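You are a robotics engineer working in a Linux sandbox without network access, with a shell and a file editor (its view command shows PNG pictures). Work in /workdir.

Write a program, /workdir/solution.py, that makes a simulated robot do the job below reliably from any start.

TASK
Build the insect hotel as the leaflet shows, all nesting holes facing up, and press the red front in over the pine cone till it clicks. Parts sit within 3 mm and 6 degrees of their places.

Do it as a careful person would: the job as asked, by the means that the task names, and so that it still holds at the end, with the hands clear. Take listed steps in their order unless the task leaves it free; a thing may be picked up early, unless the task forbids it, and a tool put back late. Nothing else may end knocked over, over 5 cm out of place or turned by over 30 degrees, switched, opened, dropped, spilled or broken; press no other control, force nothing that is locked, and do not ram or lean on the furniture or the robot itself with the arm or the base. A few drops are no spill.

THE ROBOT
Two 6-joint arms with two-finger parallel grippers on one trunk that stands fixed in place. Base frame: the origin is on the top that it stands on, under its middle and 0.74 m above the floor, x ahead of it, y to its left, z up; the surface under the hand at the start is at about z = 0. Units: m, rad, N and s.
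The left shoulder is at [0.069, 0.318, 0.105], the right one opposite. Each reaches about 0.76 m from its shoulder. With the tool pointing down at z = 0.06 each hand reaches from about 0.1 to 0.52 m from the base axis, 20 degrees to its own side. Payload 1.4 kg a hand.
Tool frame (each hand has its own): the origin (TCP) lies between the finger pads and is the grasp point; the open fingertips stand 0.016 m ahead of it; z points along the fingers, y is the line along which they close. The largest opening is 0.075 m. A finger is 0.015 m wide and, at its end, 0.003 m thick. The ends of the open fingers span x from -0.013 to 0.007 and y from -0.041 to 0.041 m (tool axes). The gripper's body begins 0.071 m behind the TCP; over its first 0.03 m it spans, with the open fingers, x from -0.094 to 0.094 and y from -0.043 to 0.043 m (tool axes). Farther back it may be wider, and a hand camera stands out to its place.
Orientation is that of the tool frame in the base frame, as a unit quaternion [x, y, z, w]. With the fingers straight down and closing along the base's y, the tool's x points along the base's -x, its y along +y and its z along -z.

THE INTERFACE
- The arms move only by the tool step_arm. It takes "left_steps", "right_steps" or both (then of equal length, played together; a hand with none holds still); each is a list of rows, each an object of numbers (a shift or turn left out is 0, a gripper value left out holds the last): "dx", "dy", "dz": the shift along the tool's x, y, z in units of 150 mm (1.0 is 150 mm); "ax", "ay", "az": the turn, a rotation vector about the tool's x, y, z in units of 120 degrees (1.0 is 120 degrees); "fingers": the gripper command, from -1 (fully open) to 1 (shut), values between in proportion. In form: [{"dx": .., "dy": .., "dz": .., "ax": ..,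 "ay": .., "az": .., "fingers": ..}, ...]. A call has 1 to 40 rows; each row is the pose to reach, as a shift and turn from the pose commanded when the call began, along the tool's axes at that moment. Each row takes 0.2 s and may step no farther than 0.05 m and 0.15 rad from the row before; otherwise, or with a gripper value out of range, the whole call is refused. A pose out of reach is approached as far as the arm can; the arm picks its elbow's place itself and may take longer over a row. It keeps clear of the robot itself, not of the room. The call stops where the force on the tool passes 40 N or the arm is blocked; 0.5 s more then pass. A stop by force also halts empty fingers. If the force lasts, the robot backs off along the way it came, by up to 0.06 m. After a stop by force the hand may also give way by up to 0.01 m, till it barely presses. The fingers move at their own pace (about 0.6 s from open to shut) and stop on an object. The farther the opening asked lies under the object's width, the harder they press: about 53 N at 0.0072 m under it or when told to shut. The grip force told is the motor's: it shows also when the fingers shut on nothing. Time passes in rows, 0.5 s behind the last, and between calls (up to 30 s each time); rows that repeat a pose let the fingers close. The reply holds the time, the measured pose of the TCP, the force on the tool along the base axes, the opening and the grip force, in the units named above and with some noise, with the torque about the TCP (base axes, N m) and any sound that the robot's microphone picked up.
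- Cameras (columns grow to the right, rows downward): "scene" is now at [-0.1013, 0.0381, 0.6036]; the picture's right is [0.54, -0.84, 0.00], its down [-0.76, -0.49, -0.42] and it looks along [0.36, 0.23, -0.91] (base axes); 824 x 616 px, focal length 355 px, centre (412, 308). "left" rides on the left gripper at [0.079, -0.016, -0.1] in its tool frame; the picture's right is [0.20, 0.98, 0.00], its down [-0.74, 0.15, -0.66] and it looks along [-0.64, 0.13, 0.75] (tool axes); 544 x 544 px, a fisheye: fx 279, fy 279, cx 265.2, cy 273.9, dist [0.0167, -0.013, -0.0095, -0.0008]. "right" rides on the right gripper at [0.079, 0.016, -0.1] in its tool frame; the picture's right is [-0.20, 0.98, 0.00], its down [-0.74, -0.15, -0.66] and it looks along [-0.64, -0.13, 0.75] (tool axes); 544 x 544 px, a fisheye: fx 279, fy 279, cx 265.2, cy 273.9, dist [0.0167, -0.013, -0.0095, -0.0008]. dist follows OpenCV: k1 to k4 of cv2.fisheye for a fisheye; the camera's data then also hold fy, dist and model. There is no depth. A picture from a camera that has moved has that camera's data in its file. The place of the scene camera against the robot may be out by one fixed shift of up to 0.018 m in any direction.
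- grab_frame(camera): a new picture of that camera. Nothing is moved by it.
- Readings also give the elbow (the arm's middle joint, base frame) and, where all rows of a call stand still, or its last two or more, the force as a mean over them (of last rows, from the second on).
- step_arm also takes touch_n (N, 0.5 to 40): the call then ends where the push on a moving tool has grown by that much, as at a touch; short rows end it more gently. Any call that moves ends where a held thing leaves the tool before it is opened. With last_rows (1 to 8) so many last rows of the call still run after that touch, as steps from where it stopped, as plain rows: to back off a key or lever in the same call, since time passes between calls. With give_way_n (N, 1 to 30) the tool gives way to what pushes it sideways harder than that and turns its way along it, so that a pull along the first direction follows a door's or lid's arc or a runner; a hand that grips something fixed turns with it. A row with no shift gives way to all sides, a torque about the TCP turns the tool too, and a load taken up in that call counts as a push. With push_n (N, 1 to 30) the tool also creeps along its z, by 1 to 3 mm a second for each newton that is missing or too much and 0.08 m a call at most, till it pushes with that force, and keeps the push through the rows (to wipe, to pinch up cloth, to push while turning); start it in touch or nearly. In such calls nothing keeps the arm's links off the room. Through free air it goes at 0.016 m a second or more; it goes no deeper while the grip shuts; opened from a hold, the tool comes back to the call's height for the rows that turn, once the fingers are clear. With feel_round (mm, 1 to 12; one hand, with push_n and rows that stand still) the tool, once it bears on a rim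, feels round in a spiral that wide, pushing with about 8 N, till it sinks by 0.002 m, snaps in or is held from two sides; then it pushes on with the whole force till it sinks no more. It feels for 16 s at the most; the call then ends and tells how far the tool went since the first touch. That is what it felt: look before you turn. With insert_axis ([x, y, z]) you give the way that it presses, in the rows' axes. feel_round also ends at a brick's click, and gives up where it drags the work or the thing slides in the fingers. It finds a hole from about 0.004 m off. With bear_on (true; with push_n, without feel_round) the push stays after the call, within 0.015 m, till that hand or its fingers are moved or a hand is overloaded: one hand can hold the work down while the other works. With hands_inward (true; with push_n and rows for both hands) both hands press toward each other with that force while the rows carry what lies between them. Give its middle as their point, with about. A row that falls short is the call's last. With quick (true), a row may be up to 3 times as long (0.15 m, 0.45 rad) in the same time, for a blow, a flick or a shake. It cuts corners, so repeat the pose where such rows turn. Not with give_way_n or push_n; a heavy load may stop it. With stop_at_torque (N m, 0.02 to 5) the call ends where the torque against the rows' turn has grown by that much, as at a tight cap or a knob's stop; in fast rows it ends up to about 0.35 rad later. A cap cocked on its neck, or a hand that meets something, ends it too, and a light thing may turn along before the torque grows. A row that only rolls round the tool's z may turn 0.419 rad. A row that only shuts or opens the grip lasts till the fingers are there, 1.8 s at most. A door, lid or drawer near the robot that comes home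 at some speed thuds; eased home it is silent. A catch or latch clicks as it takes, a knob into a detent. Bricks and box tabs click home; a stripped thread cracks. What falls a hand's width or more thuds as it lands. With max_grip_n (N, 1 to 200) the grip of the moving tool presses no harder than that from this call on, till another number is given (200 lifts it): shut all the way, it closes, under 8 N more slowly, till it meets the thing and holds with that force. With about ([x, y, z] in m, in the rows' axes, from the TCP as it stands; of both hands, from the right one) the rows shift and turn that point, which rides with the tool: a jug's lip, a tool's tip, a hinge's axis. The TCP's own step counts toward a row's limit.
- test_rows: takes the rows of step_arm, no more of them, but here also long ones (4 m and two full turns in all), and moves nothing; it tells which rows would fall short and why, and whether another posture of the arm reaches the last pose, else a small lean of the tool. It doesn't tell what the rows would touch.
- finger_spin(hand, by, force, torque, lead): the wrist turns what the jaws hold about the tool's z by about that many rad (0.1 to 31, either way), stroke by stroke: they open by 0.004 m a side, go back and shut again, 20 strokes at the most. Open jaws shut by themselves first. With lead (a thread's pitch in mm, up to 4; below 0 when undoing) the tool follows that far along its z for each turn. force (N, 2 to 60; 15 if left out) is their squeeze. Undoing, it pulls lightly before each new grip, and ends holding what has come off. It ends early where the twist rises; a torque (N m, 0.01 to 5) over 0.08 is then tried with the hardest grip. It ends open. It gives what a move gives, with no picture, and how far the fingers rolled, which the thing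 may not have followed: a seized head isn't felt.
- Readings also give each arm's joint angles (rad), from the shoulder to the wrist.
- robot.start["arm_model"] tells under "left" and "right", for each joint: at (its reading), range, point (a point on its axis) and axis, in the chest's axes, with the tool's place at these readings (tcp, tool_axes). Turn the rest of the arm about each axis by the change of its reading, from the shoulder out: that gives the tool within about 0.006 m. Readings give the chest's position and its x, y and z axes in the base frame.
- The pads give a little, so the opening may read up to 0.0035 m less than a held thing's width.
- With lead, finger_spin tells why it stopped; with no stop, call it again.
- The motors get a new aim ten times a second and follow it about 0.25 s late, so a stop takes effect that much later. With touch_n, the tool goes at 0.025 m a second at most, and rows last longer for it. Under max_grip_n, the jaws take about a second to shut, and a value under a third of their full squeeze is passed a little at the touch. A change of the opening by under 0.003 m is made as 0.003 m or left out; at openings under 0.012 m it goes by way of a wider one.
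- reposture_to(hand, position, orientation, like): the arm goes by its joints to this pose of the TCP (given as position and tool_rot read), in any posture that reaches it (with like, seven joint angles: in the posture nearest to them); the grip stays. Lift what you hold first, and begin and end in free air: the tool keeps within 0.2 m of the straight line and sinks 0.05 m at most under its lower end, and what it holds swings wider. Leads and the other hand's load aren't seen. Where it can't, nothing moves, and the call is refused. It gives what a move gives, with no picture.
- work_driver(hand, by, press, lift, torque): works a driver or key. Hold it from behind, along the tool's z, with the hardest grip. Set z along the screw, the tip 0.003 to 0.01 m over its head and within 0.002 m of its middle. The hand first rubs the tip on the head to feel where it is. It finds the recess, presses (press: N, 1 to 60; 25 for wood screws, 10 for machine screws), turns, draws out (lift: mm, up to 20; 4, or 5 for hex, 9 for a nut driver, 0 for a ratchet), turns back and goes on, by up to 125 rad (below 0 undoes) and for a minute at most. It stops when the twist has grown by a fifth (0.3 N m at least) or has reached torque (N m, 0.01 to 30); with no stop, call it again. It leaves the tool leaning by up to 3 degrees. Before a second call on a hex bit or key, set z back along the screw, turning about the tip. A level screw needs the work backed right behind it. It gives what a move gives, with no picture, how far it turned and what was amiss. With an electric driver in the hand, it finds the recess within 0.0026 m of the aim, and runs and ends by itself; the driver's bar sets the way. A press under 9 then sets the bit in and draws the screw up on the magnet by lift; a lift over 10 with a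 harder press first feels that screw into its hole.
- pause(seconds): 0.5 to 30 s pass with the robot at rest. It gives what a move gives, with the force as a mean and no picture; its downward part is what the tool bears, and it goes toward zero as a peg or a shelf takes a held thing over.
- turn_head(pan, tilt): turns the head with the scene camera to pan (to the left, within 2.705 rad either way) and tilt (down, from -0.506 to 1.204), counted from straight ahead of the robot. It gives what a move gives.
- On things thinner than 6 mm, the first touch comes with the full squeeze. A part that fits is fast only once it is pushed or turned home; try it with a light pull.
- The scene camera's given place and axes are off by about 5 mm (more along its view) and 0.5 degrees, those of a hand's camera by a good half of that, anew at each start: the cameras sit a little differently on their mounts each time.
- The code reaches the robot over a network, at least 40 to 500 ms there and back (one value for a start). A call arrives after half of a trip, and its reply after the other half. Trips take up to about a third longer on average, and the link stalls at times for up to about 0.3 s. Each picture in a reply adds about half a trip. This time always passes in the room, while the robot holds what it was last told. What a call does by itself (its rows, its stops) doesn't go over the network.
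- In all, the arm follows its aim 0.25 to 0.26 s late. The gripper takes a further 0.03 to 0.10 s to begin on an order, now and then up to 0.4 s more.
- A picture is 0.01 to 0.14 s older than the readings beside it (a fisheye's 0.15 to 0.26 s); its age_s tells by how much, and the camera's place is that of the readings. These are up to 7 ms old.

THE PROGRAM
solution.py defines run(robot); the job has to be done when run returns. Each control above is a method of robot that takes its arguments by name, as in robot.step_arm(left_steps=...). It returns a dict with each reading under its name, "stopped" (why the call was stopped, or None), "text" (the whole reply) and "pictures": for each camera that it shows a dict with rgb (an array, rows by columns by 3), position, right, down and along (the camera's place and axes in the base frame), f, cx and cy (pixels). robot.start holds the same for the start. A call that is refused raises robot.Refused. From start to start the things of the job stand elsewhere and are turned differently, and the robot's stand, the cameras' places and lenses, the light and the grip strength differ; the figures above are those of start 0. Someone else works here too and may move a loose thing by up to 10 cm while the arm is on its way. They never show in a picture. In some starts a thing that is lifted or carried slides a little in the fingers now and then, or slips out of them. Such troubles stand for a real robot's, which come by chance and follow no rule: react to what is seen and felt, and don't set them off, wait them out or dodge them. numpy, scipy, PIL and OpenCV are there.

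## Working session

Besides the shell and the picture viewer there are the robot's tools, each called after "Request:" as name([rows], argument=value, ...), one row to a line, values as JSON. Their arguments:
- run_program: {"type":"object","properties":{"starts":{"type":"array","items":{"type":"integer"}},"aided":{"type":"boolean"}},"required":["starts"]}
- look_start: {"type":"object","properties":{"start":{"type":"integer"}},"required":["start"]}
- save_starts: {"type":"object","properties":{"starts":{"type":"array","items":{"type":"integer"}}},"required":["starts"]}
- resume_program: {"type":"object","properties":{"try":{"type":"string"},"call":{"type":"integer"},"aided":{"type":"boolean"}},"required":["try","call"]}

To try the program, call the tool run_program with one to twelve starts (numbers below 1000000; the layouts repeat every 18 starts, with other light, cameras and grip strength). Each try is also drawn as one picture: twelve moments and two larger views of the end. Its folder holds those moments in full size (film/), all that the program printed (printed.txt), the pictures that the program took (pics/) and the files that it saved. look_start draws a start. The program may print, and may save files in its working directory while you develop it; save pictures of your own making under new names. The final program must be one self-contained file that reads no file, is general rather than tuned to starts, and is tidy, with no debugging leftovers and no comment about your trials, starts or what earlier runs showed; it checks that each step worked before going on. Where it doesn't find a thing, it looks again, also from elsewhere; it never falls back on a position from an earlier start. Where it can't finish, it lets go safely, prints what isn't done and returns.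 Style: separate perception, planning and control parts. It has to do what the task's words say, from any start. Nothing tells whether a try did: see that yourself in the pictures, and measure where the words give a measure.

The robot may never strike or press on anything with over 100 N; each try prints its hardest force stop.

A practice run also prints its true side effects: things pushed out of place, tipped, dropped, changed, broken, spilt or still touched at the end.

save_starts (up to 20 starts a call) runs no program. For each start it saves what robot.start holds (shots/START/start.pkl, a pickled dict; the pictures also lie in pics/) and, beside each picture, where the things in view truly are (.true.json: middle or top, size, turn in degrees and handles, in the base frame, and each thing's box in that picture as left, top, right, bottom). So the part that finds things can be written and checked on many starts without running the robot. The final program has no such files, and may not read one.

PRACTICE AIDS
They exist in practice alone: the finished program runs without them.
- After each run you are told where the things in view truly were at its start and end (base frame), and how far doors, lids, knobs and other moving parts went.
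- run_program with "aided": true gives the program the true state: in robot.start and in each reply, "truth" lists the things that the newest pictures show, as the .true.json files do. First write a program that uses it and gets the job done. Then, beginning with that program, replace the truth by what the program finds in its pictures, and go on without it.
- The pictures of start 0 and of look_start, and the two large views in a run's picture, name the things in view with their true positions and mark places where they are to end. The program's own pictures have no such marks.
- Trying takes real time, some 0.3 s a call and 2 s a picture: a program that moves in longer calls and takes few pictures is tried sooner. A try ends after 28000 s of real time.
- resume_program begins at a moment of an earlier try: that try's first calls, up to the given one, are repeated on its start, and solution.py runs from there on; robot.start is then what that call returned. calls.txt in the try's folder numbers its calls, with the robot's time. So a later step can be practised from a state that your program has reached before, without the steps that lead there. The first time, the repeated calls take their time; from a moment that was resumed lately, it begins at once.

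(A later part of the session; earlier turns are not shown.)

```bash
cd /workdir && cat src/f2_builder.py
```

```text
class Builder:
    """Takes the parts and puts them into the hotel."""

    def __init__(self, shop, lookout):
        self.shop, self.lookout, self.scene = shop, lookout, shop.scene
        self.goal, self.regrips = None, 0

    def build(self):
        """Fills the seats in their order, trying anew after each mishap."""
        legs = collections.Counter()
        while self.scene.empty_seats():
            seat = self.scene.empty_seats()[0]
            legs[seat] += 1
            if legs[seat] > 18:
                raise Mishap(f"every try with the {seat.kind.name} went wrong")
            leg = self.plan(seat)
            try:
                if leg.station is None:
                    self.pick(leg)
                    self.insert(leg, seat)
                elif leg.width:
                    self.pick(leg)
                    self.put_down(leg.arm, leg.station @ leg.symmetry)
                else:
                    self.drag(leg)
            except Mishap as mishap:
                log("MISHAP", mishap)  # dev
                self.recover(leg.arm)
                if isinstance(mishap, Jam):
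                    self.check_neighbours(seat)

    def plan(self, seat):
        """The next leg toward filling the seat. Where there is none, it looks for the parts anew."""
        kind = seat.kind
        for _ in range(3):
            with contextlib.suppress(Mishap):
                if self.lookout.last_seen or not self.scene.loose(kind):
                    self.lookout.survey()
                leg = self.scene.loose(kind) and self.next_leg(seat)
                if leg:
                    log("LEG", leg.thing.kind.name, leg.arm.hand, leg.thing.pose, "grasp", leg.thing.pose @ leg.grasp, "to", leg.station)  # dev
                    return leg
            log("MISHAP no plan for", kind.name)  # dev
            for thing in self.scene.loose(kind):
                self.lookout.forget(thing)
        raise Mishap(f"no {kind.name} is to be found within reach")

    def next_leg(self, seat):
        strays = [thing for thing in self.scene.loose() if self.scene.is_at_the_hotel(thing)]
        for stray in strays:
            is_in_the_way = stray.kind is not seat.kind and stray.troubles < 6
            leg = is_in_the_way and self.planner(stray.kind).aside(stray, stray.position)
            if leg:
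                return leg
        things = [stray for stray in strays if stray.kind is seat.kind][:1] or self.scene.loose(seat.kind)
        leg = self.planner(seat.kind).toward(seat, things)
        unclear = [thing for thing in ([leg.thing] if leg else things) if not thing.ends_known]
        if unclear and self.lookout.find_ends(unclear[0]):
            return self.next_leg(seat)
        if unclear:
            leg = self.planner(seat.kind).aside(unclear[0], unclear[0].position)
        if seat.kind is CONE and things[0].pose[2, 2] < 0.9 and (not leg or leg.station is None):
            leg = self.set_cone_aside(things[0])
        leg = leg or self.make_room(things)
        if not leg and np.ptp(things[0].corners[:, 2]) < 45 * MM and not seat.kind.round:
            leg = self.planner(seat.kind).drag(things[0])
        return leg

    def planner(self, kind):
        return Planner(self.scene, self.shop.arms, self.shop.obstacles, kind)

    def set_cone_aside(self, thing):
        """A leg that takes the lying cone to a station, or None. If need be, it is taken as the ball it nearly is."""
        leg = self.planner(CONE).aside(thing, self.scene.hotel[:3, 3])
        if not leg:
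            thing.pose, thing.ends_known = shift(*thing.position), False
            leg = self.planner(CONE).aside(thing, self.scene.hotel[:3, 3])
        return leg

    def make_room(self, things):
        """A leg that takes away the nearest neighbour of things that the hands can't get at, or None."""
        pairs = [(np.linalg.norm(other.position - thing.position), thing, other)
                 for thing, other in itertools.product(things, self.scene.loose()) if other is not thing]
        for distance, thing, other in sorted(pairs, key=lambda pair: pair[0]):
            leg = distance < Planner.ELBOW_ROOM and self.planner(other.kind).aside(other, thing.position)
            if leg:
                return leg
        return None

    def reachable(self, arm, tool, rises):
        """The first of the poses so much higher than this one that the arm reaches."""
        for rise in rises:
            if arm.kinematics.margin(arm.model.angles(shift(z=rise) @ tool)) > 0.01:
                return shift(z=rise) @ tool
        raise Mishap("a pose is out of reach")

    def go_to(self, arm, tool, rises, opening=None):
        self.goal = tool
        self.shop.travel(arm, arm.model.angles(self.reachable(arm, tool, rises)), opening)

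    def approach(self, leg):
        """Measures the part from above and brings the fingers to it. Returns their pose there, and that above."""
        arm, thing = leg.arm, leg.thing
        thing.troubles += 1
        self.go_to(arm, hovering(scooping(thing.pose @ leg.grasp), thing.corners), (0.02, 0.01, 0), leg.opening)
        self.lookout.look_closely(arm, thing)
        tool = scooping(thing.pose @ leg.grasp)
        hover = hovering(tool, thing.corners)
        arm.glide([hover], 6 * MM)
        arm.settle(hover, PINCH[:3, 3], 1.5 * MM)
        arm.glide(shift(z=-5 * MM) @ [drawn_back(tool), tool] if leg.is_scoop else [tool], 5 * MM)
        log("at grasp", difference(arm.tool, tool)[:3] * 1e3, true_state(thing))  # dev
        if gap(arm.tool, tool)[0] > 9 * MM:
            arm.glide([hover], 6 * MM)
            raise Mishap(f"the fingers don't get down to the {thing.kind.name}")
        return tool, hover

    def drag(self, leg):
        """Slides the part toward its station under the fingertips while it follows. Then it has to be found anew."""
        arm, thing = leg.arm, leg.thing
        self.approach(leg)
        for pose in sliding(thing.pose, leg.station)[::2]:
            arm.glide([shift(z=-7 * MM) @ pose @ leg.grasp], 4 * MM)
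            log("  dragged", difference(arm.tool, pose @ leg.grasp) * 1e3, arm.reply[arm.hand + "_wrist_force"])  # dev
            if gap(arm.tool, pose @ leg.grasp)[0] > 30 * MM:
                break
        thing.pose = arm.tool @ inverse(leg.grasp)
        self.lookout.forget(thing)
        arm.relax()
        arm.glide([self.reachable(arm, arm.tool, (0.04, 0.03, 0.02, 0.01))], 6 * MM)

    def pick(self, leg):
        self.take(leg, *self.approach(leg))

    def take(self, leg, tool, hover):
        """Shuts the fingers, which are about at the pose `tool`, on the part and lifts it."""
        arm, thing = leg.arm, leg.thing
        arm.shut(thing.kind.squeeze * (2 if leg.is_scoop else 1))
        log("shut", arm.opening * 1e3, leg.width * 1e3, difference(arm.tool, tool) * 1e3)  # dev
        if not -5 * MM < arm.opening - leg.width < 3.5 * MM:
            feels_a_key = thing.kind is BOARD and abs(arm.opening - leg.width - 7 * MM) < 2 * MM
            arm.open(leg.opening)
            arm.glide([hover], 6 * MM)
            if feels_a_key and thing.pose[2, 2] > 0.9 and not self.scene.is_in_a_stand(thing.pose):
                thing.pose = thing.pose @ turn(1, np.pi)
            else:
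                self.lookout.forget(thing)
            raise Mishap(f"the fingers didn't close on the {thing.kind.name}")
        arm.held, arm.grip = thing, inverse(arm.tool) @ tool @ inverse(leg.grasp)
        arm.grip[1, 3] = inverse(leg.grasp)[1, 3]
        origin, depth = thing.pose, self.depth_of_grip(arm)
        self.lift(arm)
        self.lookout.look_in_hand(arm, self.shop.hand_view(arm))
        if self.depth_of_grip(arm) < min(depth, 0) - 3.5 * MM and not leg.is_scoop and thing.troubles < 3:
            self.lower(arm, origin)
            self.let_go(arm)
            raise Mishap(f"the {thing.kind.name} has slid nearly out of the fingers")

    def depth_of_grip(self, arm):
        """How far within the load the fingers pinch it."""
        return -arm.held.kind.shape.distance((inverse(arm.grip) @ PINCH)[:3, 3])

    def clearance(self, arm):
        """How far the load could sink before it touches something."""
        points = apply(arm.tool @ arm.grip, arm.held.kind.shape.points)
        return self.shop.obstacles(arm, arm.held).headroom(points, 1) + 4 * MM

    def lift(self, arm):
        """Raises the load straight up until it is clear of its neighbours."""
        rise = max(25 * MM, 12 * MM - self.clearance(arm))
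        arm.glide([self.reachable(arm, arm.tool, np.linspace(rise, 0, 8))], 6 * MM)
        self.check_hold(arm)

    def check_hold(self, arm):
        if arm.has_lost_its_load():
            thing, arm.held = arm.held, None
            thing.pose = arm.tool @ arm.grip
            self.lookout.forget(thing)
            raise Mishap(f"the {thing.kind.name} slipped out of the fingers")

    def carry(self, arm, pose):
        """Brings the load to this pose or a little below."""
        self.go_to(arm, pose @ inverse(arm.grip), (0, -0.005, -0.01))
        self.check_hold(arm)

    def put_down(self, arm, pose):
        thing = arm.held
        self.carry(arm, shift(z=25 * MM) @ pose)
        is_seen = self.lookout.look_in_hand(arm, self.shop.hand_view(arm))
        self.lower(arm, pose)
        self.let_go(arm)
        thing.troubles -= 1
        if not is_seen or thing.kind is CONE:
            self.lookout.forget(thing)

    def lower(self, arm, pose):
        """Lowers the load toward this pose until the ground holds it back, and takes the push off."""
        for height in MM * np.array([12, -4, -8, -12]):
            arm.glide([shift(z=height) @ pose @ inverse(arm.grip)])
            if height < 0 and (arm.tool @ arm.grip)[2, 3] > pose[2, 3] + height + 2.5 * MM:
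                break
        arm.relax()
        self.check_hold(arm)
        log("put down", difference(arm.tool @ arm.grip, pose) * 1e3)  # dev
        arm.held.pose = pose

    def grip_anew(self, leg):
        """Stands the load on the table and moves the fingers to where they were meant to have it."""
        arm, thing = leg.arm, leg.thing
        self.regrips += 1
        station = self.planner(thing.kind).refuge(arm)
        if station is not None:
            self.carry(arm, shift(z=25 * MM) @ station)
            self.lower(arm, station)
            thing.pose, arm.held = arm.tool @ arm.grip, None
            tool = thing.pose @ leg.grasp
            tool[2, 3] = arm.tool[2, 3]
            arm.open(arm.opening + 8 * MM)
            arm.glide([tool])
            arm.settle(tool, PINCH[:3, 3], 0.8 * MM)
            log("  anew", difference(arm.tool, tool) * 1e3, true_state(thing))  # dev
            self.take(leg, tool, hovering(tool, thing.corners))

    def let_go(self, arm, by=Planner.RELEASE):
        """Opens the fingers just a little, so that they keep the part from toppling, and draws them off."""
        hover, arm.held = hovering(arm.tool, arm.held.corners), None
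        arm.open(arm.opening + 2 * MM + by)
        way = [self.reachable(arm, hover, rises) for rises in ((0, -0.005, -0.01), (0.02, 0.01, 0, -0.005, -0.01))]
        arm.glide(way, 5 * MM)

    def recover(self, arm):
        """After a mishap, notes where it happened and sets down what the hand holds."""
        with contextlib.suppress(Mishap):
            if arm.held:
                self.check_hold(arm)
            if not self.lookout.last_seen:
                arm.setbacks.append(self.goal)
        for _ in range(3):
            station = arm.held and self.planner(arm.held.kind).refuge(arm)
            try:
                if station is not None:
                    arm.held.troubles += 1
                    self.put_down(arm, station)
            except Mishap:
                log("MISHAP in recovery", sys.exc_info()[1])  # dev
                arm.setbacks.append(self.goal)
        if arm.held:
            self.set_down_on_the_spot(arm)

    def set_down_on_the_spot(self, arm):
        with contextlib.suppress(Mishap):
            arm.glide([self.reachable(arm, arm.tool, np.linspace(-max(self.clearance(arm), 0), 0, 8))])
        arm.held.pose = arm.tool @ arm.grip
        self.lookout.forget(arm.held)
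        with contextlib.suppress(Mishap):
            self.let_go(arm)

    def insert(self, leg, seat):
        arm, thing = leg.arm, leg.thing
        for _ in range(3):
            self.carry(arm, self.scene.hotel @ seat.above @ leg.symmetry)
            if not thing.kind.scaly:
                arm.shut()
            view = self.shop.hand_view(arm)
            if not self.lookout.look_in_hand(arm, view):
                raise Mishap(f"the {thing.kind.name} has shifted in the fingers")
            hotel, arm.sounds = self.lookout.look_at_hotel(view), ""
            if (self.stand_cone if thing.kind is CONE else self.lead_in)(leg, seat, hotel):
                if thing.kind is not FRONT or self.press_home(arm):
                    break
            self.lift(arm)
        else:
            raise Jam(f"the {thing.kind.name} doesn't go in")
        thing.pose, thing.seat = self.scene.hotel @ seat.pose @ leg.symmetry, seat
        with contextlib.suppress(Mishap):
            self.let_go(arm, 2 * MM if thing.kind is CONE else Planner.RELEASE)
        if thing.kind is CONE:
            self.check_cone(thing)
        else:
            self.check_seat(thing, [self.shop.hand_view(arm)])

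    def check_seat(self, thing, views):
        """Looks whether the part sits in its seat. If it sits badly and can be taken again, it counts as loose."""
        pose = self.lookout.look_into_hotel(thing, views)
        if pose is None:
            self.lookout.forget(thing)
            raise Mishap(f"the {thing.kind.name} isn't in its place")
        if not self.scene.sits_well(thing, pose) and thing.kind is not FRONT and thing.troubles < 5:
            thing.pose = pose
            if self.planner(thing.kind).toward(thing.seat, [thing]):
                thing.seat = None
                raise Mishap(f"the {thing.kind.name} sits badly")

    def check_cone(self, thing):
        """Looks down on the cone in its pocket, and nudges it for as long as it stands off its place."""
        for nudges_left in range(5, -1, -1):
            pose = self.lookout.look_down_on_cone(thing)
            if pose is None:
                self.lookout.forget(thing)
                raise Mishap("the pine cone isn't in its place")
            thing.pose, place = pose, (self.scene.hotel @ thing.seat.pose)[:3, 3]
            is_off = pose[2, 2] > 0.9 and np.linalg.norm(thing.position - place) > 2.2 * MM
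            leg = is_off and nudges_left and self.planner(CONE).nudge(thing, place)
            if not leg:
                return
            with contextlib.suppress(Mishap):
                self.nudge(leg)

    def nudge(self, leg):
        """Lets the shut fingers down beside the cone and pushes it to its station."""
        arm, thing = leg.arm, leg.thing
        back = shift(*1.5 * MM * unit(thing.position - leg.station[:3, 3]))
        start, end = back @ thing.pose @ leg.grasp, leg.station @ leg.grasp
        way = inverse(self.scene.hotel) @ np.array([shift(z=32 * MM) @ start, start, end, back @ end])
        self.go_to(arm, start, (0.055, 0.045), 0.0)
        above, start, end, clear = self.lookout.look_at_hotel(self.shop.hand_view(arm)) @ way
        tips = FINGERTIPS.mean(axis=0)
        arm.glide([above])
        arm.settle(above, tips, MM)
        arm.glide([start])
        log("  beside", (apply(arm.tool, tips) - apply(start, tips)) * 1e3, arm.reply[arm.hand + "_wrist_force"], PROBE(self, arm, thing))  # dev
        if apply(arm.tool, tips)[2] < apply(start, tips)[2] + 6 * MM:
            arm.glide([end], MM)
            arm.settle(end, tips, MM)
            log("  nudged", (apply(arm.tool, tips) - apply(end, tips)) * 1e3, arm.reply[arm.hand + "_wrist_force"], PROBE(self, arm, thing))  # dev
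        arm.glide([clear, self.reachable(arm, clear, (0.055, 0.045))])

    def check_neighbours(self, seat):
        """Looks whether a part beside this seat has shifted into the way."""
        neighbours, views = [thing for thing in self.scene.things if thing.seat and thing.kind in (TUBE, BLOCK, BUNDLE)
                             and gap(thing.seat.pose, seat.pose)[0] < 42 * MM], []
        if neighbours:
            self.lookout.look_anew(neighbours[0].position, views)
        for thing in neighbours if views else ():
            with contextlib.suppress(Mishap):
                self.check_seat(thing, views)

    def lead_in(self, leg, seat, hotel):
        """Takes the load along the seat's way and down. Tells whether it went in."""
        arm, holding = leg.arm, leg.symmetry @ inverse(leg.arm.grip)
        lead, way, home = (inverse(holding) @ seat.lead)[:3, 3], hotel @ seat.way @ holding, hotel @ seat.home @ holding
        frames = arm.model.frames(np.nan_to_num(arm.model.angles(self.scene.hotel @ seat.pose @ holding))[None])
        room = headroom(frames, arm.opening + 2 * MM + Planner.RELEASE, self.shop.obstacles(arm, arm.held))[0]
        if -room > seat.drop + 8 * MM:
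            raise Mishap("the fingers have no room in the hotel")
        end = shift(z=np.clip(-room, -2 * MM, seat.drop)) @ home

        def has_reached(tool, or_under=-1.0):
            self.check_hold(arm)
            log("  reached", (apply(arm.tool, lead) - apply(hotel @ seat.pose @ holding, lead)) * 1e3, (apply(tool, lead) - apply(hotel @ seat.pose @ holding, lead)) * 1e3, difference(arm.tool, tool)[3:] * 1e3, arm.reply[arm.hand + "_wrist_force"])  # dev
            return apply(arm.tool, lead)[2] < max(max(apply(tool, lead)[2], apply(home, lead)[2]) + 4.5 * MM, or_under)

        def is_over_its_place(tolerance):
            return np.linalg.norm((apply(arm.tool, lead) - apply(hotel @ seat.pose @ holding, lead))[:2]) < tolerance

        arm.glide(way[:1], 4 * MM)
        log("  start", (apply(arm.tool, lead) - apply(way[0], lead)) * 1e3, "room", room * 1e3)  # dev
        arm.settle(way[0], lead)
        if np.linalg.norm(apply(arm.tool, lead) - apply(way[0], lead)) > 5 * MM:
            return False
        for step in way[1:-1] if STEPWISE(seat) else []:  # dev
            arm.glide([step], 2.5 * MM)  # dev
            log("  step", (apply(arm.tool, lead) - apply(hotel @ seat.pose @ holding, lead)) * 1e3, (apply(step, lead) - apply(hotel @ seat.pose @ holding, lead)) * 1e3, difference(arm.tool, step)[3:] * 1e3)  # dev
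            way = way[-2:]  # dev
        arm.glide(way[1:], 2.5 * MM)
        if not has_reached(way[-1], or_under=hotel[2, 3] + (RIM - 7) * MM):
            return False
        arm.glide([end], 4 * MM)
        falls_from = apply(home, lead)[2] + seat.drop + 8 * MM if seat.kind is TUBE else -1.0
        for _ in range(3):
            if not has_reached(end, or_under=falls_from) and is_over_its_place(9 * MM):
                self.jiggle(arm, end)
        return has_reached(end, or_under=falls_from) and is_over_its_place(5.5 * MM)

    def stand_cone(self, leg, seat, hotel):
        """Stands the cone on the floor, since no wall would guide its fall. Tells whether it got there.

        Its ragged outline doesn't show just where the fingers have it, so it is first touched against the gable's base.
        Down in the gable the fingers have one place only: a cone that is held too far from that is gripped anew.
        """
        arm, holding = leg.arm, leg.symmetry @ inverse(leg.arm.grip)
        arm.glide(hotel @ np.array([*seat.way, seat.step(-15, 0, -28)]) @ holding)
        self.check_hold(arm)
        touch = (inverse(hotel) @ arm.tool @ arm.grip)[0, 3]
        offset = shift(x=np.clip(touch - GABLE_BASE * MM - CONE_RADIUS, -6 * MM, 6 * MM))
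        holding = inverse(seat.pose) @ offset @ seat.pose @ holding
        arm.grip = inverse(holding) @ leg.symmetry
        log("GAUGE", offset[0, 3] * 1e3, "pinch", (seat.pose @ holding @ PINCH)[:3, 3] * 1e3, arm.reply[arm.hand + "_wrist_force"])  # dev
        if abs((seat.pose @ holding @ PINCH)[0, 3] - ROOM_FOR_FINGERS) > (1.6 + 0.25 * self.regrips) * MM:
            arm.glide(hotel @ np.array([*seat.way[::-1], seat.above]) @ holding, 6 * MM)
            self.grip_anew(leg)
            return False
        way = hotel @ np.array([seat.step(0, 0, height) for height in (-28, -42, -53.5)]) @ holding
        arm.glide(way[:2])
        arm.settle(way[1], PINCH[:3, 3], 0.8 * MM)
        arm.glide(way[2:], 2 * MM)
        log("  stood", difference(arm.tool, way[2]) * 1e3, apply(inverse(hotel) @ arm.tool, PINCH[:3, 3]) * 1e3, arm.reply[arm.hand + "_wrist_force"])  # dev
        self.check_hold(arm)
        return gap(arm.tool, way[2])[0] < 9 * MM

    def jiggle(self, arm, end):
        """Frees a load that has stuck on its way down: circles with a light push, then goes on."""
        height = arm.tool[2, 3] - end[2, 3]
        circle = [nudged(end, [7 * MM * np.cos(a), 7 * MM * np.sin(a), height - a * MM / 2, 0, 0, 0])
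                  for a in range(13)]
        arm.glide(circle + [end], 4 * MM)

    def press_home(self, arm):
        """Presses the front down, harder each time, until it clicks. Tells whether it did."""
        angles, point = arm.angles, arm.grip[:3, 3]
        for force in (15, 24, 33, 40):
            if arm.has_heard_a_click():
                break
            arm.bear_down(angles, point, [(0, 0, -force)])
            log("  press", force, difference(arm.kinematics.tool(arm.angles), arm.kinematics.tool(angles)) * 1e3, arm.reply[arm.hand + "_wrist_force"])  # dev
        arm.bear_down(arm.angles, point, [(0, 0, 0)])
        return arm.has_heard_a_click()


def run(robot):
    shop = Workshop(robot)
    try:
        views = shop.get_ready()
        lookout = Lookout(shop)
        chosen_seats(shop)  # dev
        lookout.survey(views)
        Builder(shop, lookout).build()
        for thing in lookout.misplaced_parts():
            log("MISPLACED", thing.kind.name)  # dev
            print(f"Not sure that it sits in its place: a {thing.kind.name}.")
    except (Mishap, robot.Refused) as trouble:
        log("GIVEN UP", trouble)  # dev
        seats = shop.scene.empty_seats() if shop.scene else SEATS
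        print(f"Stopped: {trouble}. Not put in: {', '.join(seat.kind.name for seat in seats) or 'nothing'}.")
    shop.stand_back()
```

```bash
cd /workdir && cat src/f1_workshop.py src/e_control.py
```

```text
# =============================================================================
# The job
# =============================================================================

class Workshop:
    """The robot at its table: moves the arms through free air and keeps the scene up to date."""

    def __init__(self, robot):
        self.robot = robot
        self.arms = [Arm(robot, hand) for hand in HANDS]
        self.scene = self.scene_camera = None
        self.table_colours = {}

    def other(self, arm):
        return self.arms[arm is self.arms[0]]

    def obstacles(self, arm, without=None):
        """What stands in this arm's way while the other one is parked."""
        other = self.other(arm)
        frames = other.model.frames(other.rest)
        parked = [apply(frames[joint], shape.corners)
                  for joint, shape in [*ARM_LINKS, (-1, gripper_shape(FULL_OPENING))]]
        return Obstacles(self.scene.bodies(without) + parked)

    def travel(self, arm, posture, opening=None):
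        """Takes the arm to a posture through free air, after the other one has made room."""
        if posture is not arm.rest:
            self.park(self.other(arm))
        arm.confirm_aim()
        if not arm.swing(Router(arm, self.obstacles(arm, arm.held)).route(arm.angles, posture), opening):
            raise Mishap(f"the {arm.hand} arm was stopped on its way")

    def park(self, arm):
        if np.abs(arm.angles - arm.rest).max() > 0.1:
            self.travel(arm, arm.rest)

    def stand_back(self):
        for arm in self.arms * 2 if self.scene else ():
            with contextlib.suppress(Mishap):
                self.park(arm)

    def get_ready(self):
        """Clears the view, finds the hotel and measures both arms against it. Returns the views taken."""
        for arm in self.arms:
            arm.swing([arm.aim - [0, 0.3, 0, 0, 0, 0], arm.rest], FULL_OPENING)
            arm.confirm_aim()
        for pan in (None, 0.0, 0.6, -0.6):
            if pan is not None:
                self.robot.turn_head(pan=pan, tilt=1.05)
            hotel = find_hotel(View(self.robot.grab_frame(camera="scene")["pictures"]["scene"]))
            if hotel is not None:
                break
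        else:
            raise Mishap("the hotel's frame isn't to be seen")
        self.scene = Scene(hotel)
        log("hotel", hotel)  # dev
        views = [view for arm in self.arms for view in self.calibrate(arm)]
        self.scene.robot = make_pose(np.mean([arm.model.errors[:3] for arm in self.arms], axis=0) * [1, 1, 0])
        return views

    def calibrate(self, arm):
        middle = apply(self.scene.hotel, [0.02, 0, 0.05])
        postures, eyes = viewpoints(arm, middle, (0.19, 0.27), self.obstacles(arm))
        chosen = spread_out(postures * [2, 1, 1, 1, 1.5, 0.7],
                            np.argmax(eyes[:, 2] - 0.1 * np.abs(postures[:, 4:]).sum(axis=1)), 8)
        views = []
        for index in chosen[:1] + sorted(chosen[1:], key=lambda index: postures[index, 5]):
            self.travel(arm, postures[index])
            views.append(self.hand_view(arm))
            self.take_bearings(arm, views[-1], HOTEL_IN_JIG if arm.model.sightings else HOTEL, self.scene.hotel)
        if len(arm.model.sightings) < 4:
            raise Mishap(f"the {arm.hand} hand's camera doesn't find the hotel")
        arm.model.mount = find_mount(views[:4], arm.opening, arm.model.mount)
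        arm.model.solve()
        log("mount", arm.model.mount, arm.model.errors * 1e3)  # dev
        for view in views:
            view.pose = arm.model.camera(view.angles)
        return views

    def take_bearings(self, arm, view, shape, pose):
        """Lets the arm's calibration learn from where a shape of known pose shows in the view."""
        prior = carried(view.certainty, view.pose, pose)
        others = self.scene.shapes()[shape is not TRAY:]
        if len(arm.model.sightings) < 8:
            fit = search(shape, pose, [view], prior, others)
        else:
            fit = Fit(shape, pose, [view], prior, 12, others)
        log("bearings", arm.hand, fit.support, fit.count, difference(pose @ inverse(fit.pose) @ arm.tool, arm.tool) * 1e3)  # dev
        if fit.support > (0.4 if shape is TRAY else 0.55) and fit.count > 60:
            arm.model.learn(view.angles, pose @ inverse(fit.pose) @ view.pose,
                            carried(fit.information, pose, view.pose))
            view.pose = arm.model.camera(view.angles)

    def hand_view(self, arm):
        view = View(arm.picture())
        view.angles = arm.angles
        view.pose, view.certainty = arm.model.camera(view.angles), arm.model.certainty(view.angles)
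        return self._prepared(view, arm.hand)

    def scene_view(self):
        """A view from the scene camera. The first one, with the arms parked, tells where that camera truly is."""
        view = self._prepared(View(self.robot.grab_frame(camera="scene")["pictures"]["scene"]), "scene")
        if self.scene_camera is None:
            fit = search(HOTEL_IN_JIG, self.scene.jig, [view], spread(12 * MM, 0.01), tries=3)
            self.scene_camera = self.scene.jig @ inverse(fit.pose) @ view.pose
        view.pose = self.scene_camera
        return view

    def _prepared(self, view, camera):
        view.blockers = [blocker for arm in self.arms for blocker in arm_blockers(arm, camera)]
        points = apply(self.scene.jig, grid((-0.2, 0.2), (-0.55, 0.55), 0.015))
        colours = table_colours(view, points[self.scene.off_the_mat(points) > 0.025])
        colours = self.table_colours[camera] = np.vstack([colours, self.table_colours.get(camera, view.white)])[:2000]
        view.white = white_of(colours)
        keep_view(view, camera)  # dev
        return view


class Lookout:
    """Looks for the parts and keeps the scene up to date."""

    def __init__(self, shop):
        self.shop, self.scene = shop, shop.scene
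        self.last_seen, self.alarms = [], []

    def look_at(self, point, merit, distances=(0.22, 0.3), sights=AHEAD):
        """A list with the view of a point from the eye that has the most merit, or an empty one."""
        options = []
        for arm in self.shop.arms:
            postures, eyes = viewpoints(arm, point, distances, self.shop.obstacles(arm), sights)
            twist, way = np.abs(postures[:, 4:]).sum(axis=1), np.abs(postures - arm.angles).max(axis=1)
            merits = merit(eyes) - 0.05 * twist - 0.02 * way
            options += [(merits[index], arm, postures[index]) for index in np.argsort(-merits)[:2]]
        for _, arm, posture in sorted(options, key=lambda option: -option[0]):
            with contextlib.suppress(Mishap):
                self.shop.travel(arm, posture)
                view = self.shop.hand_view(arm)
                self.shop.take_bearings(arm, view, TRAY, self.scene.jig)
                return [view]
        return []

    def look_anew(self, point, views):
        """Adds a view of the point from a side that the other views don't have."""
        sides = [unit(view.eye - point) for view in views
                 if np.linalg.norm(view.eye - point) < 0.35 and view.shows(point[None], self.scene.shapes()[:1]).all()]

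        def novelty(eyes):
            sights = unit(eyes - point)
            return sights[:, 2] + 1.5 * np.min([np.linalg.norm(sights - side, axis=1) for side in sides] or 0, axis=0)

        views += self.look_at(point, novelty)

    def survey(self, views=()):
        """Looks for the missing parts: where they were last seen, all over the table, and at what seems doubtful."""
        for arm in self.shop.arms:
            self.shop.park(arm)
        views = [*views, self.shop.scene_view()]
        table = list(apply(self.scene.jig, [(x, y, 0.03) for y in (-0.45, -0.22, 0.22, 0.45) for x in (-0.12, 0.12)]))
        between = list(apply(self.scene.jig, [(0, 0.36, 0.03), (0.1, 0.33, 0.03), (-0.17, 0, 0.03), (0, -0.33, 0.03)]))
        doubtful = []
        for places in (self.last_seen * 3, doubtful, table, doubtful, between, doubtful):
            if places and any(map(self.scene.missing, KINDS)):
                for place in places:
                    self.look_anew(place, views)
                finder = Finder(self.scene, views)
                doubtful[:] = [place for kind in KINDS if self.scene.missing(kind)
                               for place in finder.find(kind)[:2] * 2]
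                log("survey", len(views), "missing", [kind.name for kind in KINDS if self.scene.missing(kind)])  # dev
        for kind, place in self.scene.lost_at.items():
            if self.scene.missing(kind) and HOTEL_BULK.distance(apply(inverse(self.scene.hotel), place)) < 0.07:
                for x in (-0.03, 0.03, 0.09):
                    self.look_anew(apply(self.scene.hotel, [x, 0, 0.09]), views)
                Finder(self.scene, views).find_in_the_hotel(kind)
        if self.scene.missing(CONE):
            Finder(self.scene, views).find(CONE, least_merit=0.38)
        self.last_seen = []
        for thing in self.scene.loose():
            if thing.kind.marks and not thing.ends_known:
                thing.turn_right_way_round(views, self.scene)
            log("  thing", thing.kind.name, thing.pose, thing.ends_known)  # dev

    def find_ends(self, thing):
        """Looks at a part from several sides until it is clear where its holes, key or tip are. Tells whether it is."""
        kind, others, views = thing.kind, self.scene.shapes(thing), []
        if kind is CONE:
            for _ in range(2 if thing.pose[2, 2] > 0.9 else 4):
                self.look_anew(thing.position, views)
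            if views:
                thing.pose = fit_cone(self.scene, thing.position, views, others).pose
            thing.ends_known = True
            log("ends", kind.name, thing.pose, true_state(thing))  # dev
            return True
        obstacles, poses = Obstacles(self.scene.bodies(thing)), thing.pose @ kind.lookalikes

        def frontal(eyes):
            spots, normals = apply(poses, kind.marks[1].mean(axis=0)[None])[:, 0], poses[:, :3, :3] @ kind.marked_face
            sights = unit(eyes[:, None] - spots)
            lines = spots[:, None] + sights[:, :, None] * np.arange(0.01, 0.15, 0.004)[:, None]
            slants = (np.sum(sights * normals, axis=2) * (obstacles.headroom(lines, 1) > 0)).max(axis=1, initial=0)
            clearness = slants * 0.5 / np.linalg.norm(eyes - thing.position, axis=1)
            return slants + clearness - 0.5 * sum(np.linalg.norm(eyes - view.eye, axis=1) < 0.05 for view in views)

        for lead in [1.0] * (len(poses) + 1) + [0.3]:
            views += self.look_at(thing.position, frontal, (0.18, 0.32), AHEAD + BESIDE_THE_FINGERS)
            poses = thing.turn_right_way_round(views, self.scene, lead)
            log("ends", kind.name, thing.pose, len(poses))  # dev
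            if thing.ends_known:
                return True
        return False

    def forget(self, thing):
        log("forget", thing.kind.name, thing.pose)  # dev
        self.scene.things.remove(thing)
        self.scene.lost_at[thing.kind] = np.append(thing.position[:2], 0.03)
        self.last_seen.append(self.scene.lost_at[thing.kind])

    def notice_moves(self, view, seen):
        """Forgets the loose parts that this view doesn't show in their places, unless that was a false alarm before."""
        for thing in self.scene.loose():
            if thing is seen or sum(np.linalg.norm(thing.position - place) < 8 * MM for place in self.alarms) > 1:
                continue
            tints = tints_within(thing.kind, thing.pose, [view], self.scene.shapes(thing))
            near = view.fisheye is None or np.linalg.norm(view.eye - thing.position) < 0.3
            if near and len(tints) > 15 and has_colour(tints, ANY_PART).mean() < 0.45:
                self.alarms.append(thing.position)
                self.forget(thing)

    def look_closely(self, arm, thing):
        """Measures a part on the table from the hand that hovers over it, unless its neighbours hide it."""
        view, kind, others = self.shop.hand_view(arm), thing.kind, self.scene.shapes(thing)
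        edged, lean = [view.for_edges_of(kind)], 0.003 if kind.scaly else 0.015
        fit = Fit(kind.shape, thing.pose, edged, spread((3 * MM, 3 * MM, lean / 15), (lean, lean, 0.04)), 6, others)
        if fit.support < 0.6:
            fit = search(kind.shape, thing.pose, edged, spread((6 * MM, 6 * MM, lean / 15), (lean, lean, 0.1)),
                         others, 3, 1500)
        solid = has_colour(tints_within(kind, fit.pose, [view], others), ANY_PART)
        log("closely", kind.name, fit.pose, fit.support, solid.sum() / max(len(solid), 1), len(solid), fit.count, difference(fit.pose, thing.pose) * 1e3, view.n)  # dev
        needs = [(0.7, 0.25), (0.45, 0.65)] + [(0.3, 0.85)] * kind.scaly
        if len(solid) and any(fit.support > outline and solid.mean() > colour for outline, colour in needs):
            thing.pose = fit.pose
        elif len(tints_within(kind, thing.pose, [view], others)) > 2:
            self.forget(thing)
        self.notice_moves(view, thing)
        self.notice_moves(self.shop.scene_view(), thing)
        if self.last_seen:
            raise Mishap("a part isn't where it was")

    def look_in_hand(self, arm, view):
        """Measures how the part sits in the fingers, unless its outline is too ragged. Tells whether all is well."""
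        kind, tool = arm.held.kind, arm.tool
        if kind.scaly:
            return True
        pose = tool @ arm.grip

        def play(slide, sink, swing):
            return carried(spread((slide, 0.6 * MM, sink), (0.012, swing, 0.012), tool), tool @ PINCH, pose)

        unmoved = Fit(kind.shape, pose, [view], play(0.5 * MM, 0.3 * MM, 0.008), 6)
        fit = Fit(kind.shape, pose, [view], play(2 * MM, 0.8 * MM, 0.05), 6)
        if gap(fit.pose, pose)[1] > 0.045 and fit.support < unmoved.support + 0.06:
            fit = unmoved
        for prior, lead in ((play(5 * MM, 4 * MM, 0.2), 0.05), (play(8 * MM, 6 * MM, 0.6), 0.15)):
            if fit.support < kind.clarity:
                wider = search(kind.shape, pose, [view], prior)
                fit = wider if wider.support > fit.support + lead else fit
        log("in hand", fit.support, fit.count, difference(inverse(tool) @ fit.pose, arm.grip) * 1e3, view.n)  # dev
        if fit.support > 0.4:
            arm.grip = inverse(tool) @ fit.pose
        arm.held.pose = tool @ arm.grip
        log("   ", true_state(arm.held))  # dev
        return fit.support > 0.4

    def look_at_hotel(self, view):
        """The hotel's pose as a hand finds it from where it is. It is loose in its jig, so the scene follows it."""
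        hotel, others = self.scene.hotel, self.scene.shapes()[1:]
        doubt = np.linalg.inv(carried(view.certainty, view.pose, hotel))
        slide = np.diag([2 * MM, MM, 0, 0, 0, 0.01]) ** 2
        fit = Fit(HOTEL, hotel, [view], np.linalg.inv(doubt + slide), 6, others)
        if fit.support < 0.6:
            fit = search(HOTEL, hotel, [view], np.linalg.inv(doubt + 25 * slide), others)
        log("hotel", fit.support, fit.count, difference(fit.pose, self.scene.jig) * 1e3, view.n)  # dev
        if fit.support < 0.4:
            raise Mishap("the hotel isn't where it was")
        self.scene.move_hotel(level_pose(*fit.pose[:2, 3], 0, yaw_of(fit.pose)))
        return fit.pose

    def placed_by_the_hotel(self, views):
        """Copies of the views that show the hotel, with the poses that follow from it. The last one is measured now."""
        for view in views[-1:]:
            with contextlib.suppress(Mishap):
                view.in_hotel = inverse(self.look_at_hotel(view)) @ view.pose
        placed = [copy.copy(view) for view in views if view.in_hotel is not None]
        for view in placed:
            view.pose = self.scene.hotel @ view.in_hotel
        return placed

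    def look_into_hotel(self, thing, views):
        """The pose of a part that was put in, or None if it isn't there. While it seems amiss, more views are added."""
        kind = thing.kind
        for more in (False, True, True):
            if more:
                self.look_anew(apply(thing.pose, [0, 0, kind.top]), views)
            placed, others = self.placed_by_the_hotel(views), self.scene.shapes(thing)
            fit = Fit(kind.shape, thing.pose, placed, spread(2 * MM, 0.03), 6, others)
            if fit.support < 0.55 and placed:
                wider = search(kind.shape, thing.pose, placed, spread(5 * MM, 0.09), others)
                fit = wider if wider.support > fit.support + 0.1 else fit
            log("SEATED", kind.name, fit.support, difference(fit.pose, thing.pose) * 1e3, true_state(thing), views[-1].n)  # dev
            holes = shows_marks(kind, fit.pose, placed, others) if kind.shape.on_hole.any() else 1
            log("  holes", holes)  # dev
            if fit.support > 0.55 and holes >= 1 and self.scene.sits_well(thing, fit.pose):
                break
        return fit.pose @ (UPSIDE_DOWN if holes <= -1 else UPRIGHT) if fit.support > 0.35 else None

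    def look_down_on_cone(self, thing):
        """The pose of the cone in its pocket, or None if it isn't there. If it shows no rings, it counts as lying."""
        views, scales = [], []

        def steepness(eyes):
            sights = eyes - thing.position
            repeats = sum(np.linalg.norm(eyes - view.eye, axis=1) < 0.04 for view in views)
            return 8 * unit(sights)[:, 2] - 2 * np.linalg.norm(sights, axis=1) - 0.3 * repeats

        for _ in range(3):
            views += self.look_at(thing.position, steepness, (0.15, 0.24), BEFORE_THE_FINGERS)
            for view in self.placed_by_the_hotel(views[-1:]):
                others = self.scene.shapes(thing)
                pose, clearness = centre_cone(view, thing.pose, others)
                scales.append(looks_scaly(tints_within(CONE, pose, [view], others)).sum() / len(CONE.inside))
                log("CONE", clearness, scales[-1], difference(inverse(self.scene.hotel) @ pose, thing.seat.pose)[:2] * 1e3, true_state(thing), view.n)  # dev
                if clearness > 0.13 and scales[-1] > 0.5:
                    return pose
        return None if scales and max(scales) < 0.25 else thing.pose @ CONE.rests[1]

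    def misplaced_parts(self):
        """A last look at the hotel: the parts that don't sit well. The hidden ones count as they were last seen."""
        views, misplaced = [], []
        self.look_anew(apply(self.scene.hotel, [0.02, 0, 0.07]), views)
        for thing in [thing for thing in self.scene.things if thing.seat]:
            is_hidden = thing.kind in (CONE, SHORT_DIVIDER, LONG_DIVIDER) or not views
            pose = thing.pose if is_hidden else self.look_into_hotel(thing, views)
            if pose is None or not self.scene.sits_well(thing, pose):
                misplaced.append(thing)
        return misplaced


# =============================================================================
# Control
# =============================================================================

class Arm:
    """One arm: its readings, its moves and what it holds (`held`, at the pose `grip` in the tool's axes).

    `setbacks` are tool poses at which something went wrong for it.
    """

    STIFFNESS = np.array([80.0, 80.0, 80.0, 10.0, 10.0, 10.0])
    FRICTION = np.array([3.0, 4.5, 4.0, 4.0, 4.5, 4.0]) / 1000

    def __init__(self, robot, hand):
        self.robot, self.hand, self.reply = robot, hand, robot.start
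        self.kinematics = Kinematics(hand, robot.start)
        self.model = Calibration(self.kinematics, inverse(self.reading) @ View(self.picture()).pose)
        self.rest = np.array([1.3 if hand == "left" else -1.3, -0.1, 0, -0.15, 0, 0])
        self.aim, self.aim_is_known = self.angles, False
        self.trim, self.drag = np.zeros(6), np.zeros(6)
        self.held = self.grip = None
        self.span, self.sounds, self.setbacks = 0.0, "", []

    @property
    def reading(self):
        return make_pose(self.reply[self.hand + "_position"],
                         Rotation.from_quat(self.reply[self.hand + "_tool_rot"]).as_matrix())

    @property
    def angles(self):
        return self.kinematics.angles(self.reading)

    @property
    def tool(self):
        return self.model.tool(self.angles)

    @property
    def opening(self):
        return self.reply[self.hand + "_width"]

    def has_heard_a_click(self):
        return "snap" in self.sounds or "click" in self.sounds

    def has_lost_its_load(self):
        if self.reply["stopped"]:
            self.reply = self.robot.pause(seconds=1.0)
        return self.opening < self.span - 4.5 * MM

    def picture(self):
        return self.robot.grab_frame(camera=self.hand)["pictures"][self.hand]

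    def _play(self, postures, opening=None, **options):
        """Commands one posture a row. Tells whether the robot went through all of them."""
        postures = np.clip(postures, self.kinematics.limits[0] + 0.01, self.kinematics.limits[1] - 0.01)
        for first in range(0, len(postures), 40):
            part = postures[first:first + 40]
            changes = difference(inverse(self.kinematics.tool(self.aim)) @ self.kinematics.tool(part), np.eye(4))
            rows = [dict(zip(("dx", "dy", "dz", "ax", "ay", "az"), row))
                    for row in (changes / np.repeat([0.15, 120 * DEG], 3)).tolist()]
            if opening is not None:
                rows[0]["fingers"] = float(np.clip(1 - 2 * opening / FULL_OPENING, -1, 1))
            try:
                self.reply = self.robot.step_arm(**{self.hand + "_steps": rows}, **options)
            except self.robot.Refused as refusal:
                raise Mishap(f"a move of the {self.hand} arm was refused") from refusal
            self.aim = part[-1]
            self.sounds += str(self.reply.get("heard") or "")
            trace_call(self, len(rows))  # dev
            if self.reply["stopped"] or any("out of reach" in key for key in self.reply):
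                self.aim, self.aim_is_known, self.drag = self.angles, False, np.zeros(6)
                return False
        return True

    def confirm_aim(self):
        """After a stop the commanded pose is only roughly known: sets it anew. For free air only."""
        if not self.aim_is_known:
            pose = self.kinematics.tool(self.aim)
            with contextlib.suppress(self.robot.Refused):
                self.reply = self.robot.reposture_to(
                    hand=self.hand, position=pose[:3, 3].tolist(), like=self.reply[self.hand + "_joint angles"],
                    orientation=Rotation.from_matrix(pose[:3, :3]).as_quat().tolist())
                self.aim_is_known = True

    def exertion(self, angles, point, force):
        """How far beyond these angles the soft joints must be commanded to exert the force at the point."""
        return self.kinematics.torques(angles, point, force) / self.STIFFNESS

    def _sag(self, angles):
        if not self.held:
            return np.zeros(6)
        return self.exertion(angles, (self.kinematics.tool(angles) @ self.grip)[:3, 3], [0, 0, self.held.kind.weight])

    def swing(self, postures, opening=None):
        """Goes from posture to posture, easing in and out at each; briskly if the hand is empty."""
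        self.trim, self.drag = np.zeros(6), np.zeros(6)
        rows = [self.aim]
        for posture in postures:
            start, end = rows[-1], posture + self._sag(posture)
            tools = self.kinematics.tool(np.linspace(start, end, 21))
            distance, angle = gap(tools[1:], tools[:-1])
            count = 2 + int(20 * np.pi / 2 * max(distance.max() / (0.024 if self.held else 0.045), angle.max() / 0.14))
            rows += [start + (end - start) * (1 - np.cos(np.pi * (row + 1) / count)) / 2 for row in range(count)]
        return self._play(np.array(rows[1:] + rows[-1:]), opening)

    def glide(self, tools, pace=3 * MM, opening=None):
        """Takes the tool slowly along straight lines through these true poses, by `pace` a row.

        Each joint is commanded ahead by as much as its friction holds it back.
        """
        postures = [self.aim - self.trim - self._sag(self.aim) - self.FRICTION * self.drag]
        for tool in tools:
            if self.kinematics.margin(self.model.angles(tool)) < -0.02:
                raise Mishap("a pose is out of reach")
            start = self.model.tool(postures[-1])
            distance, angle = gap(tool, start)
            count = 1 + int(max(distance, 0.08 * angle) / pace)
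            changes = np.outer(np.arange(1, count + 1) / count, difference(tool, start))
            postures += list(self.model.angles(nudged(start, changes)))
        rows = []
        for before, posture in zip(postures, postures[1:]):
            self.drag = np.clip(self.drag + (posture - before) / 0.003, -1, 1)
            rows.append(posture + self.trim + self._sag(posture) + self.FRICTION * self.drag)
        return self._play(np.array(rows + rows[-1:]), opening)

    def settle(self, tool, point, tolerance=2 * MM):
        """Corrects the command until a point (in the tool's axes) is within tolerance of where this pose puts it."""
        wanted = self.model.angles(tool)
        for _ in range(3):
            if np.linalg.norm(apply(self.tool, point) - apply(tool, point)) < tolerance:
                return
            correction = np.clip(0.6 * (wanted - self.angles), -0.02, 0.02)
            self.trim = self.trim + correction
            self._play(np.array([self.aim + correction] * 2))

    def relax(self):
        """Commands the arm to where it is, so that it presses on nothing."""
        self.swing([self.angles])

    def open(self, opening):
        self._play(np.array([self.aim] * 3), opening)

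    def shut(self, squeeze=200):
        self._play(np.array([self.aim] * 4), 0.0, max_grip_n=squeeze)
        self.span = self.opening

    def bear_down(self, angles, point, forces):
        """From these angles pushes the point (in the tool's axes) with each force in turn, without leaning the tool."""
        point = apply(self.kinematics.tool(angles), point)
        rows = [self.aim]
        for force in forces:
            end = angles + self.exertion(angles, point, force)
            rows += list(np.linspace(rows[-1], end, 2 + int(np.abs(end - rows[-1]).max() / 0.025))[1:])
        return self._play(np.array(rows[1:] + rows[-1:]))
```

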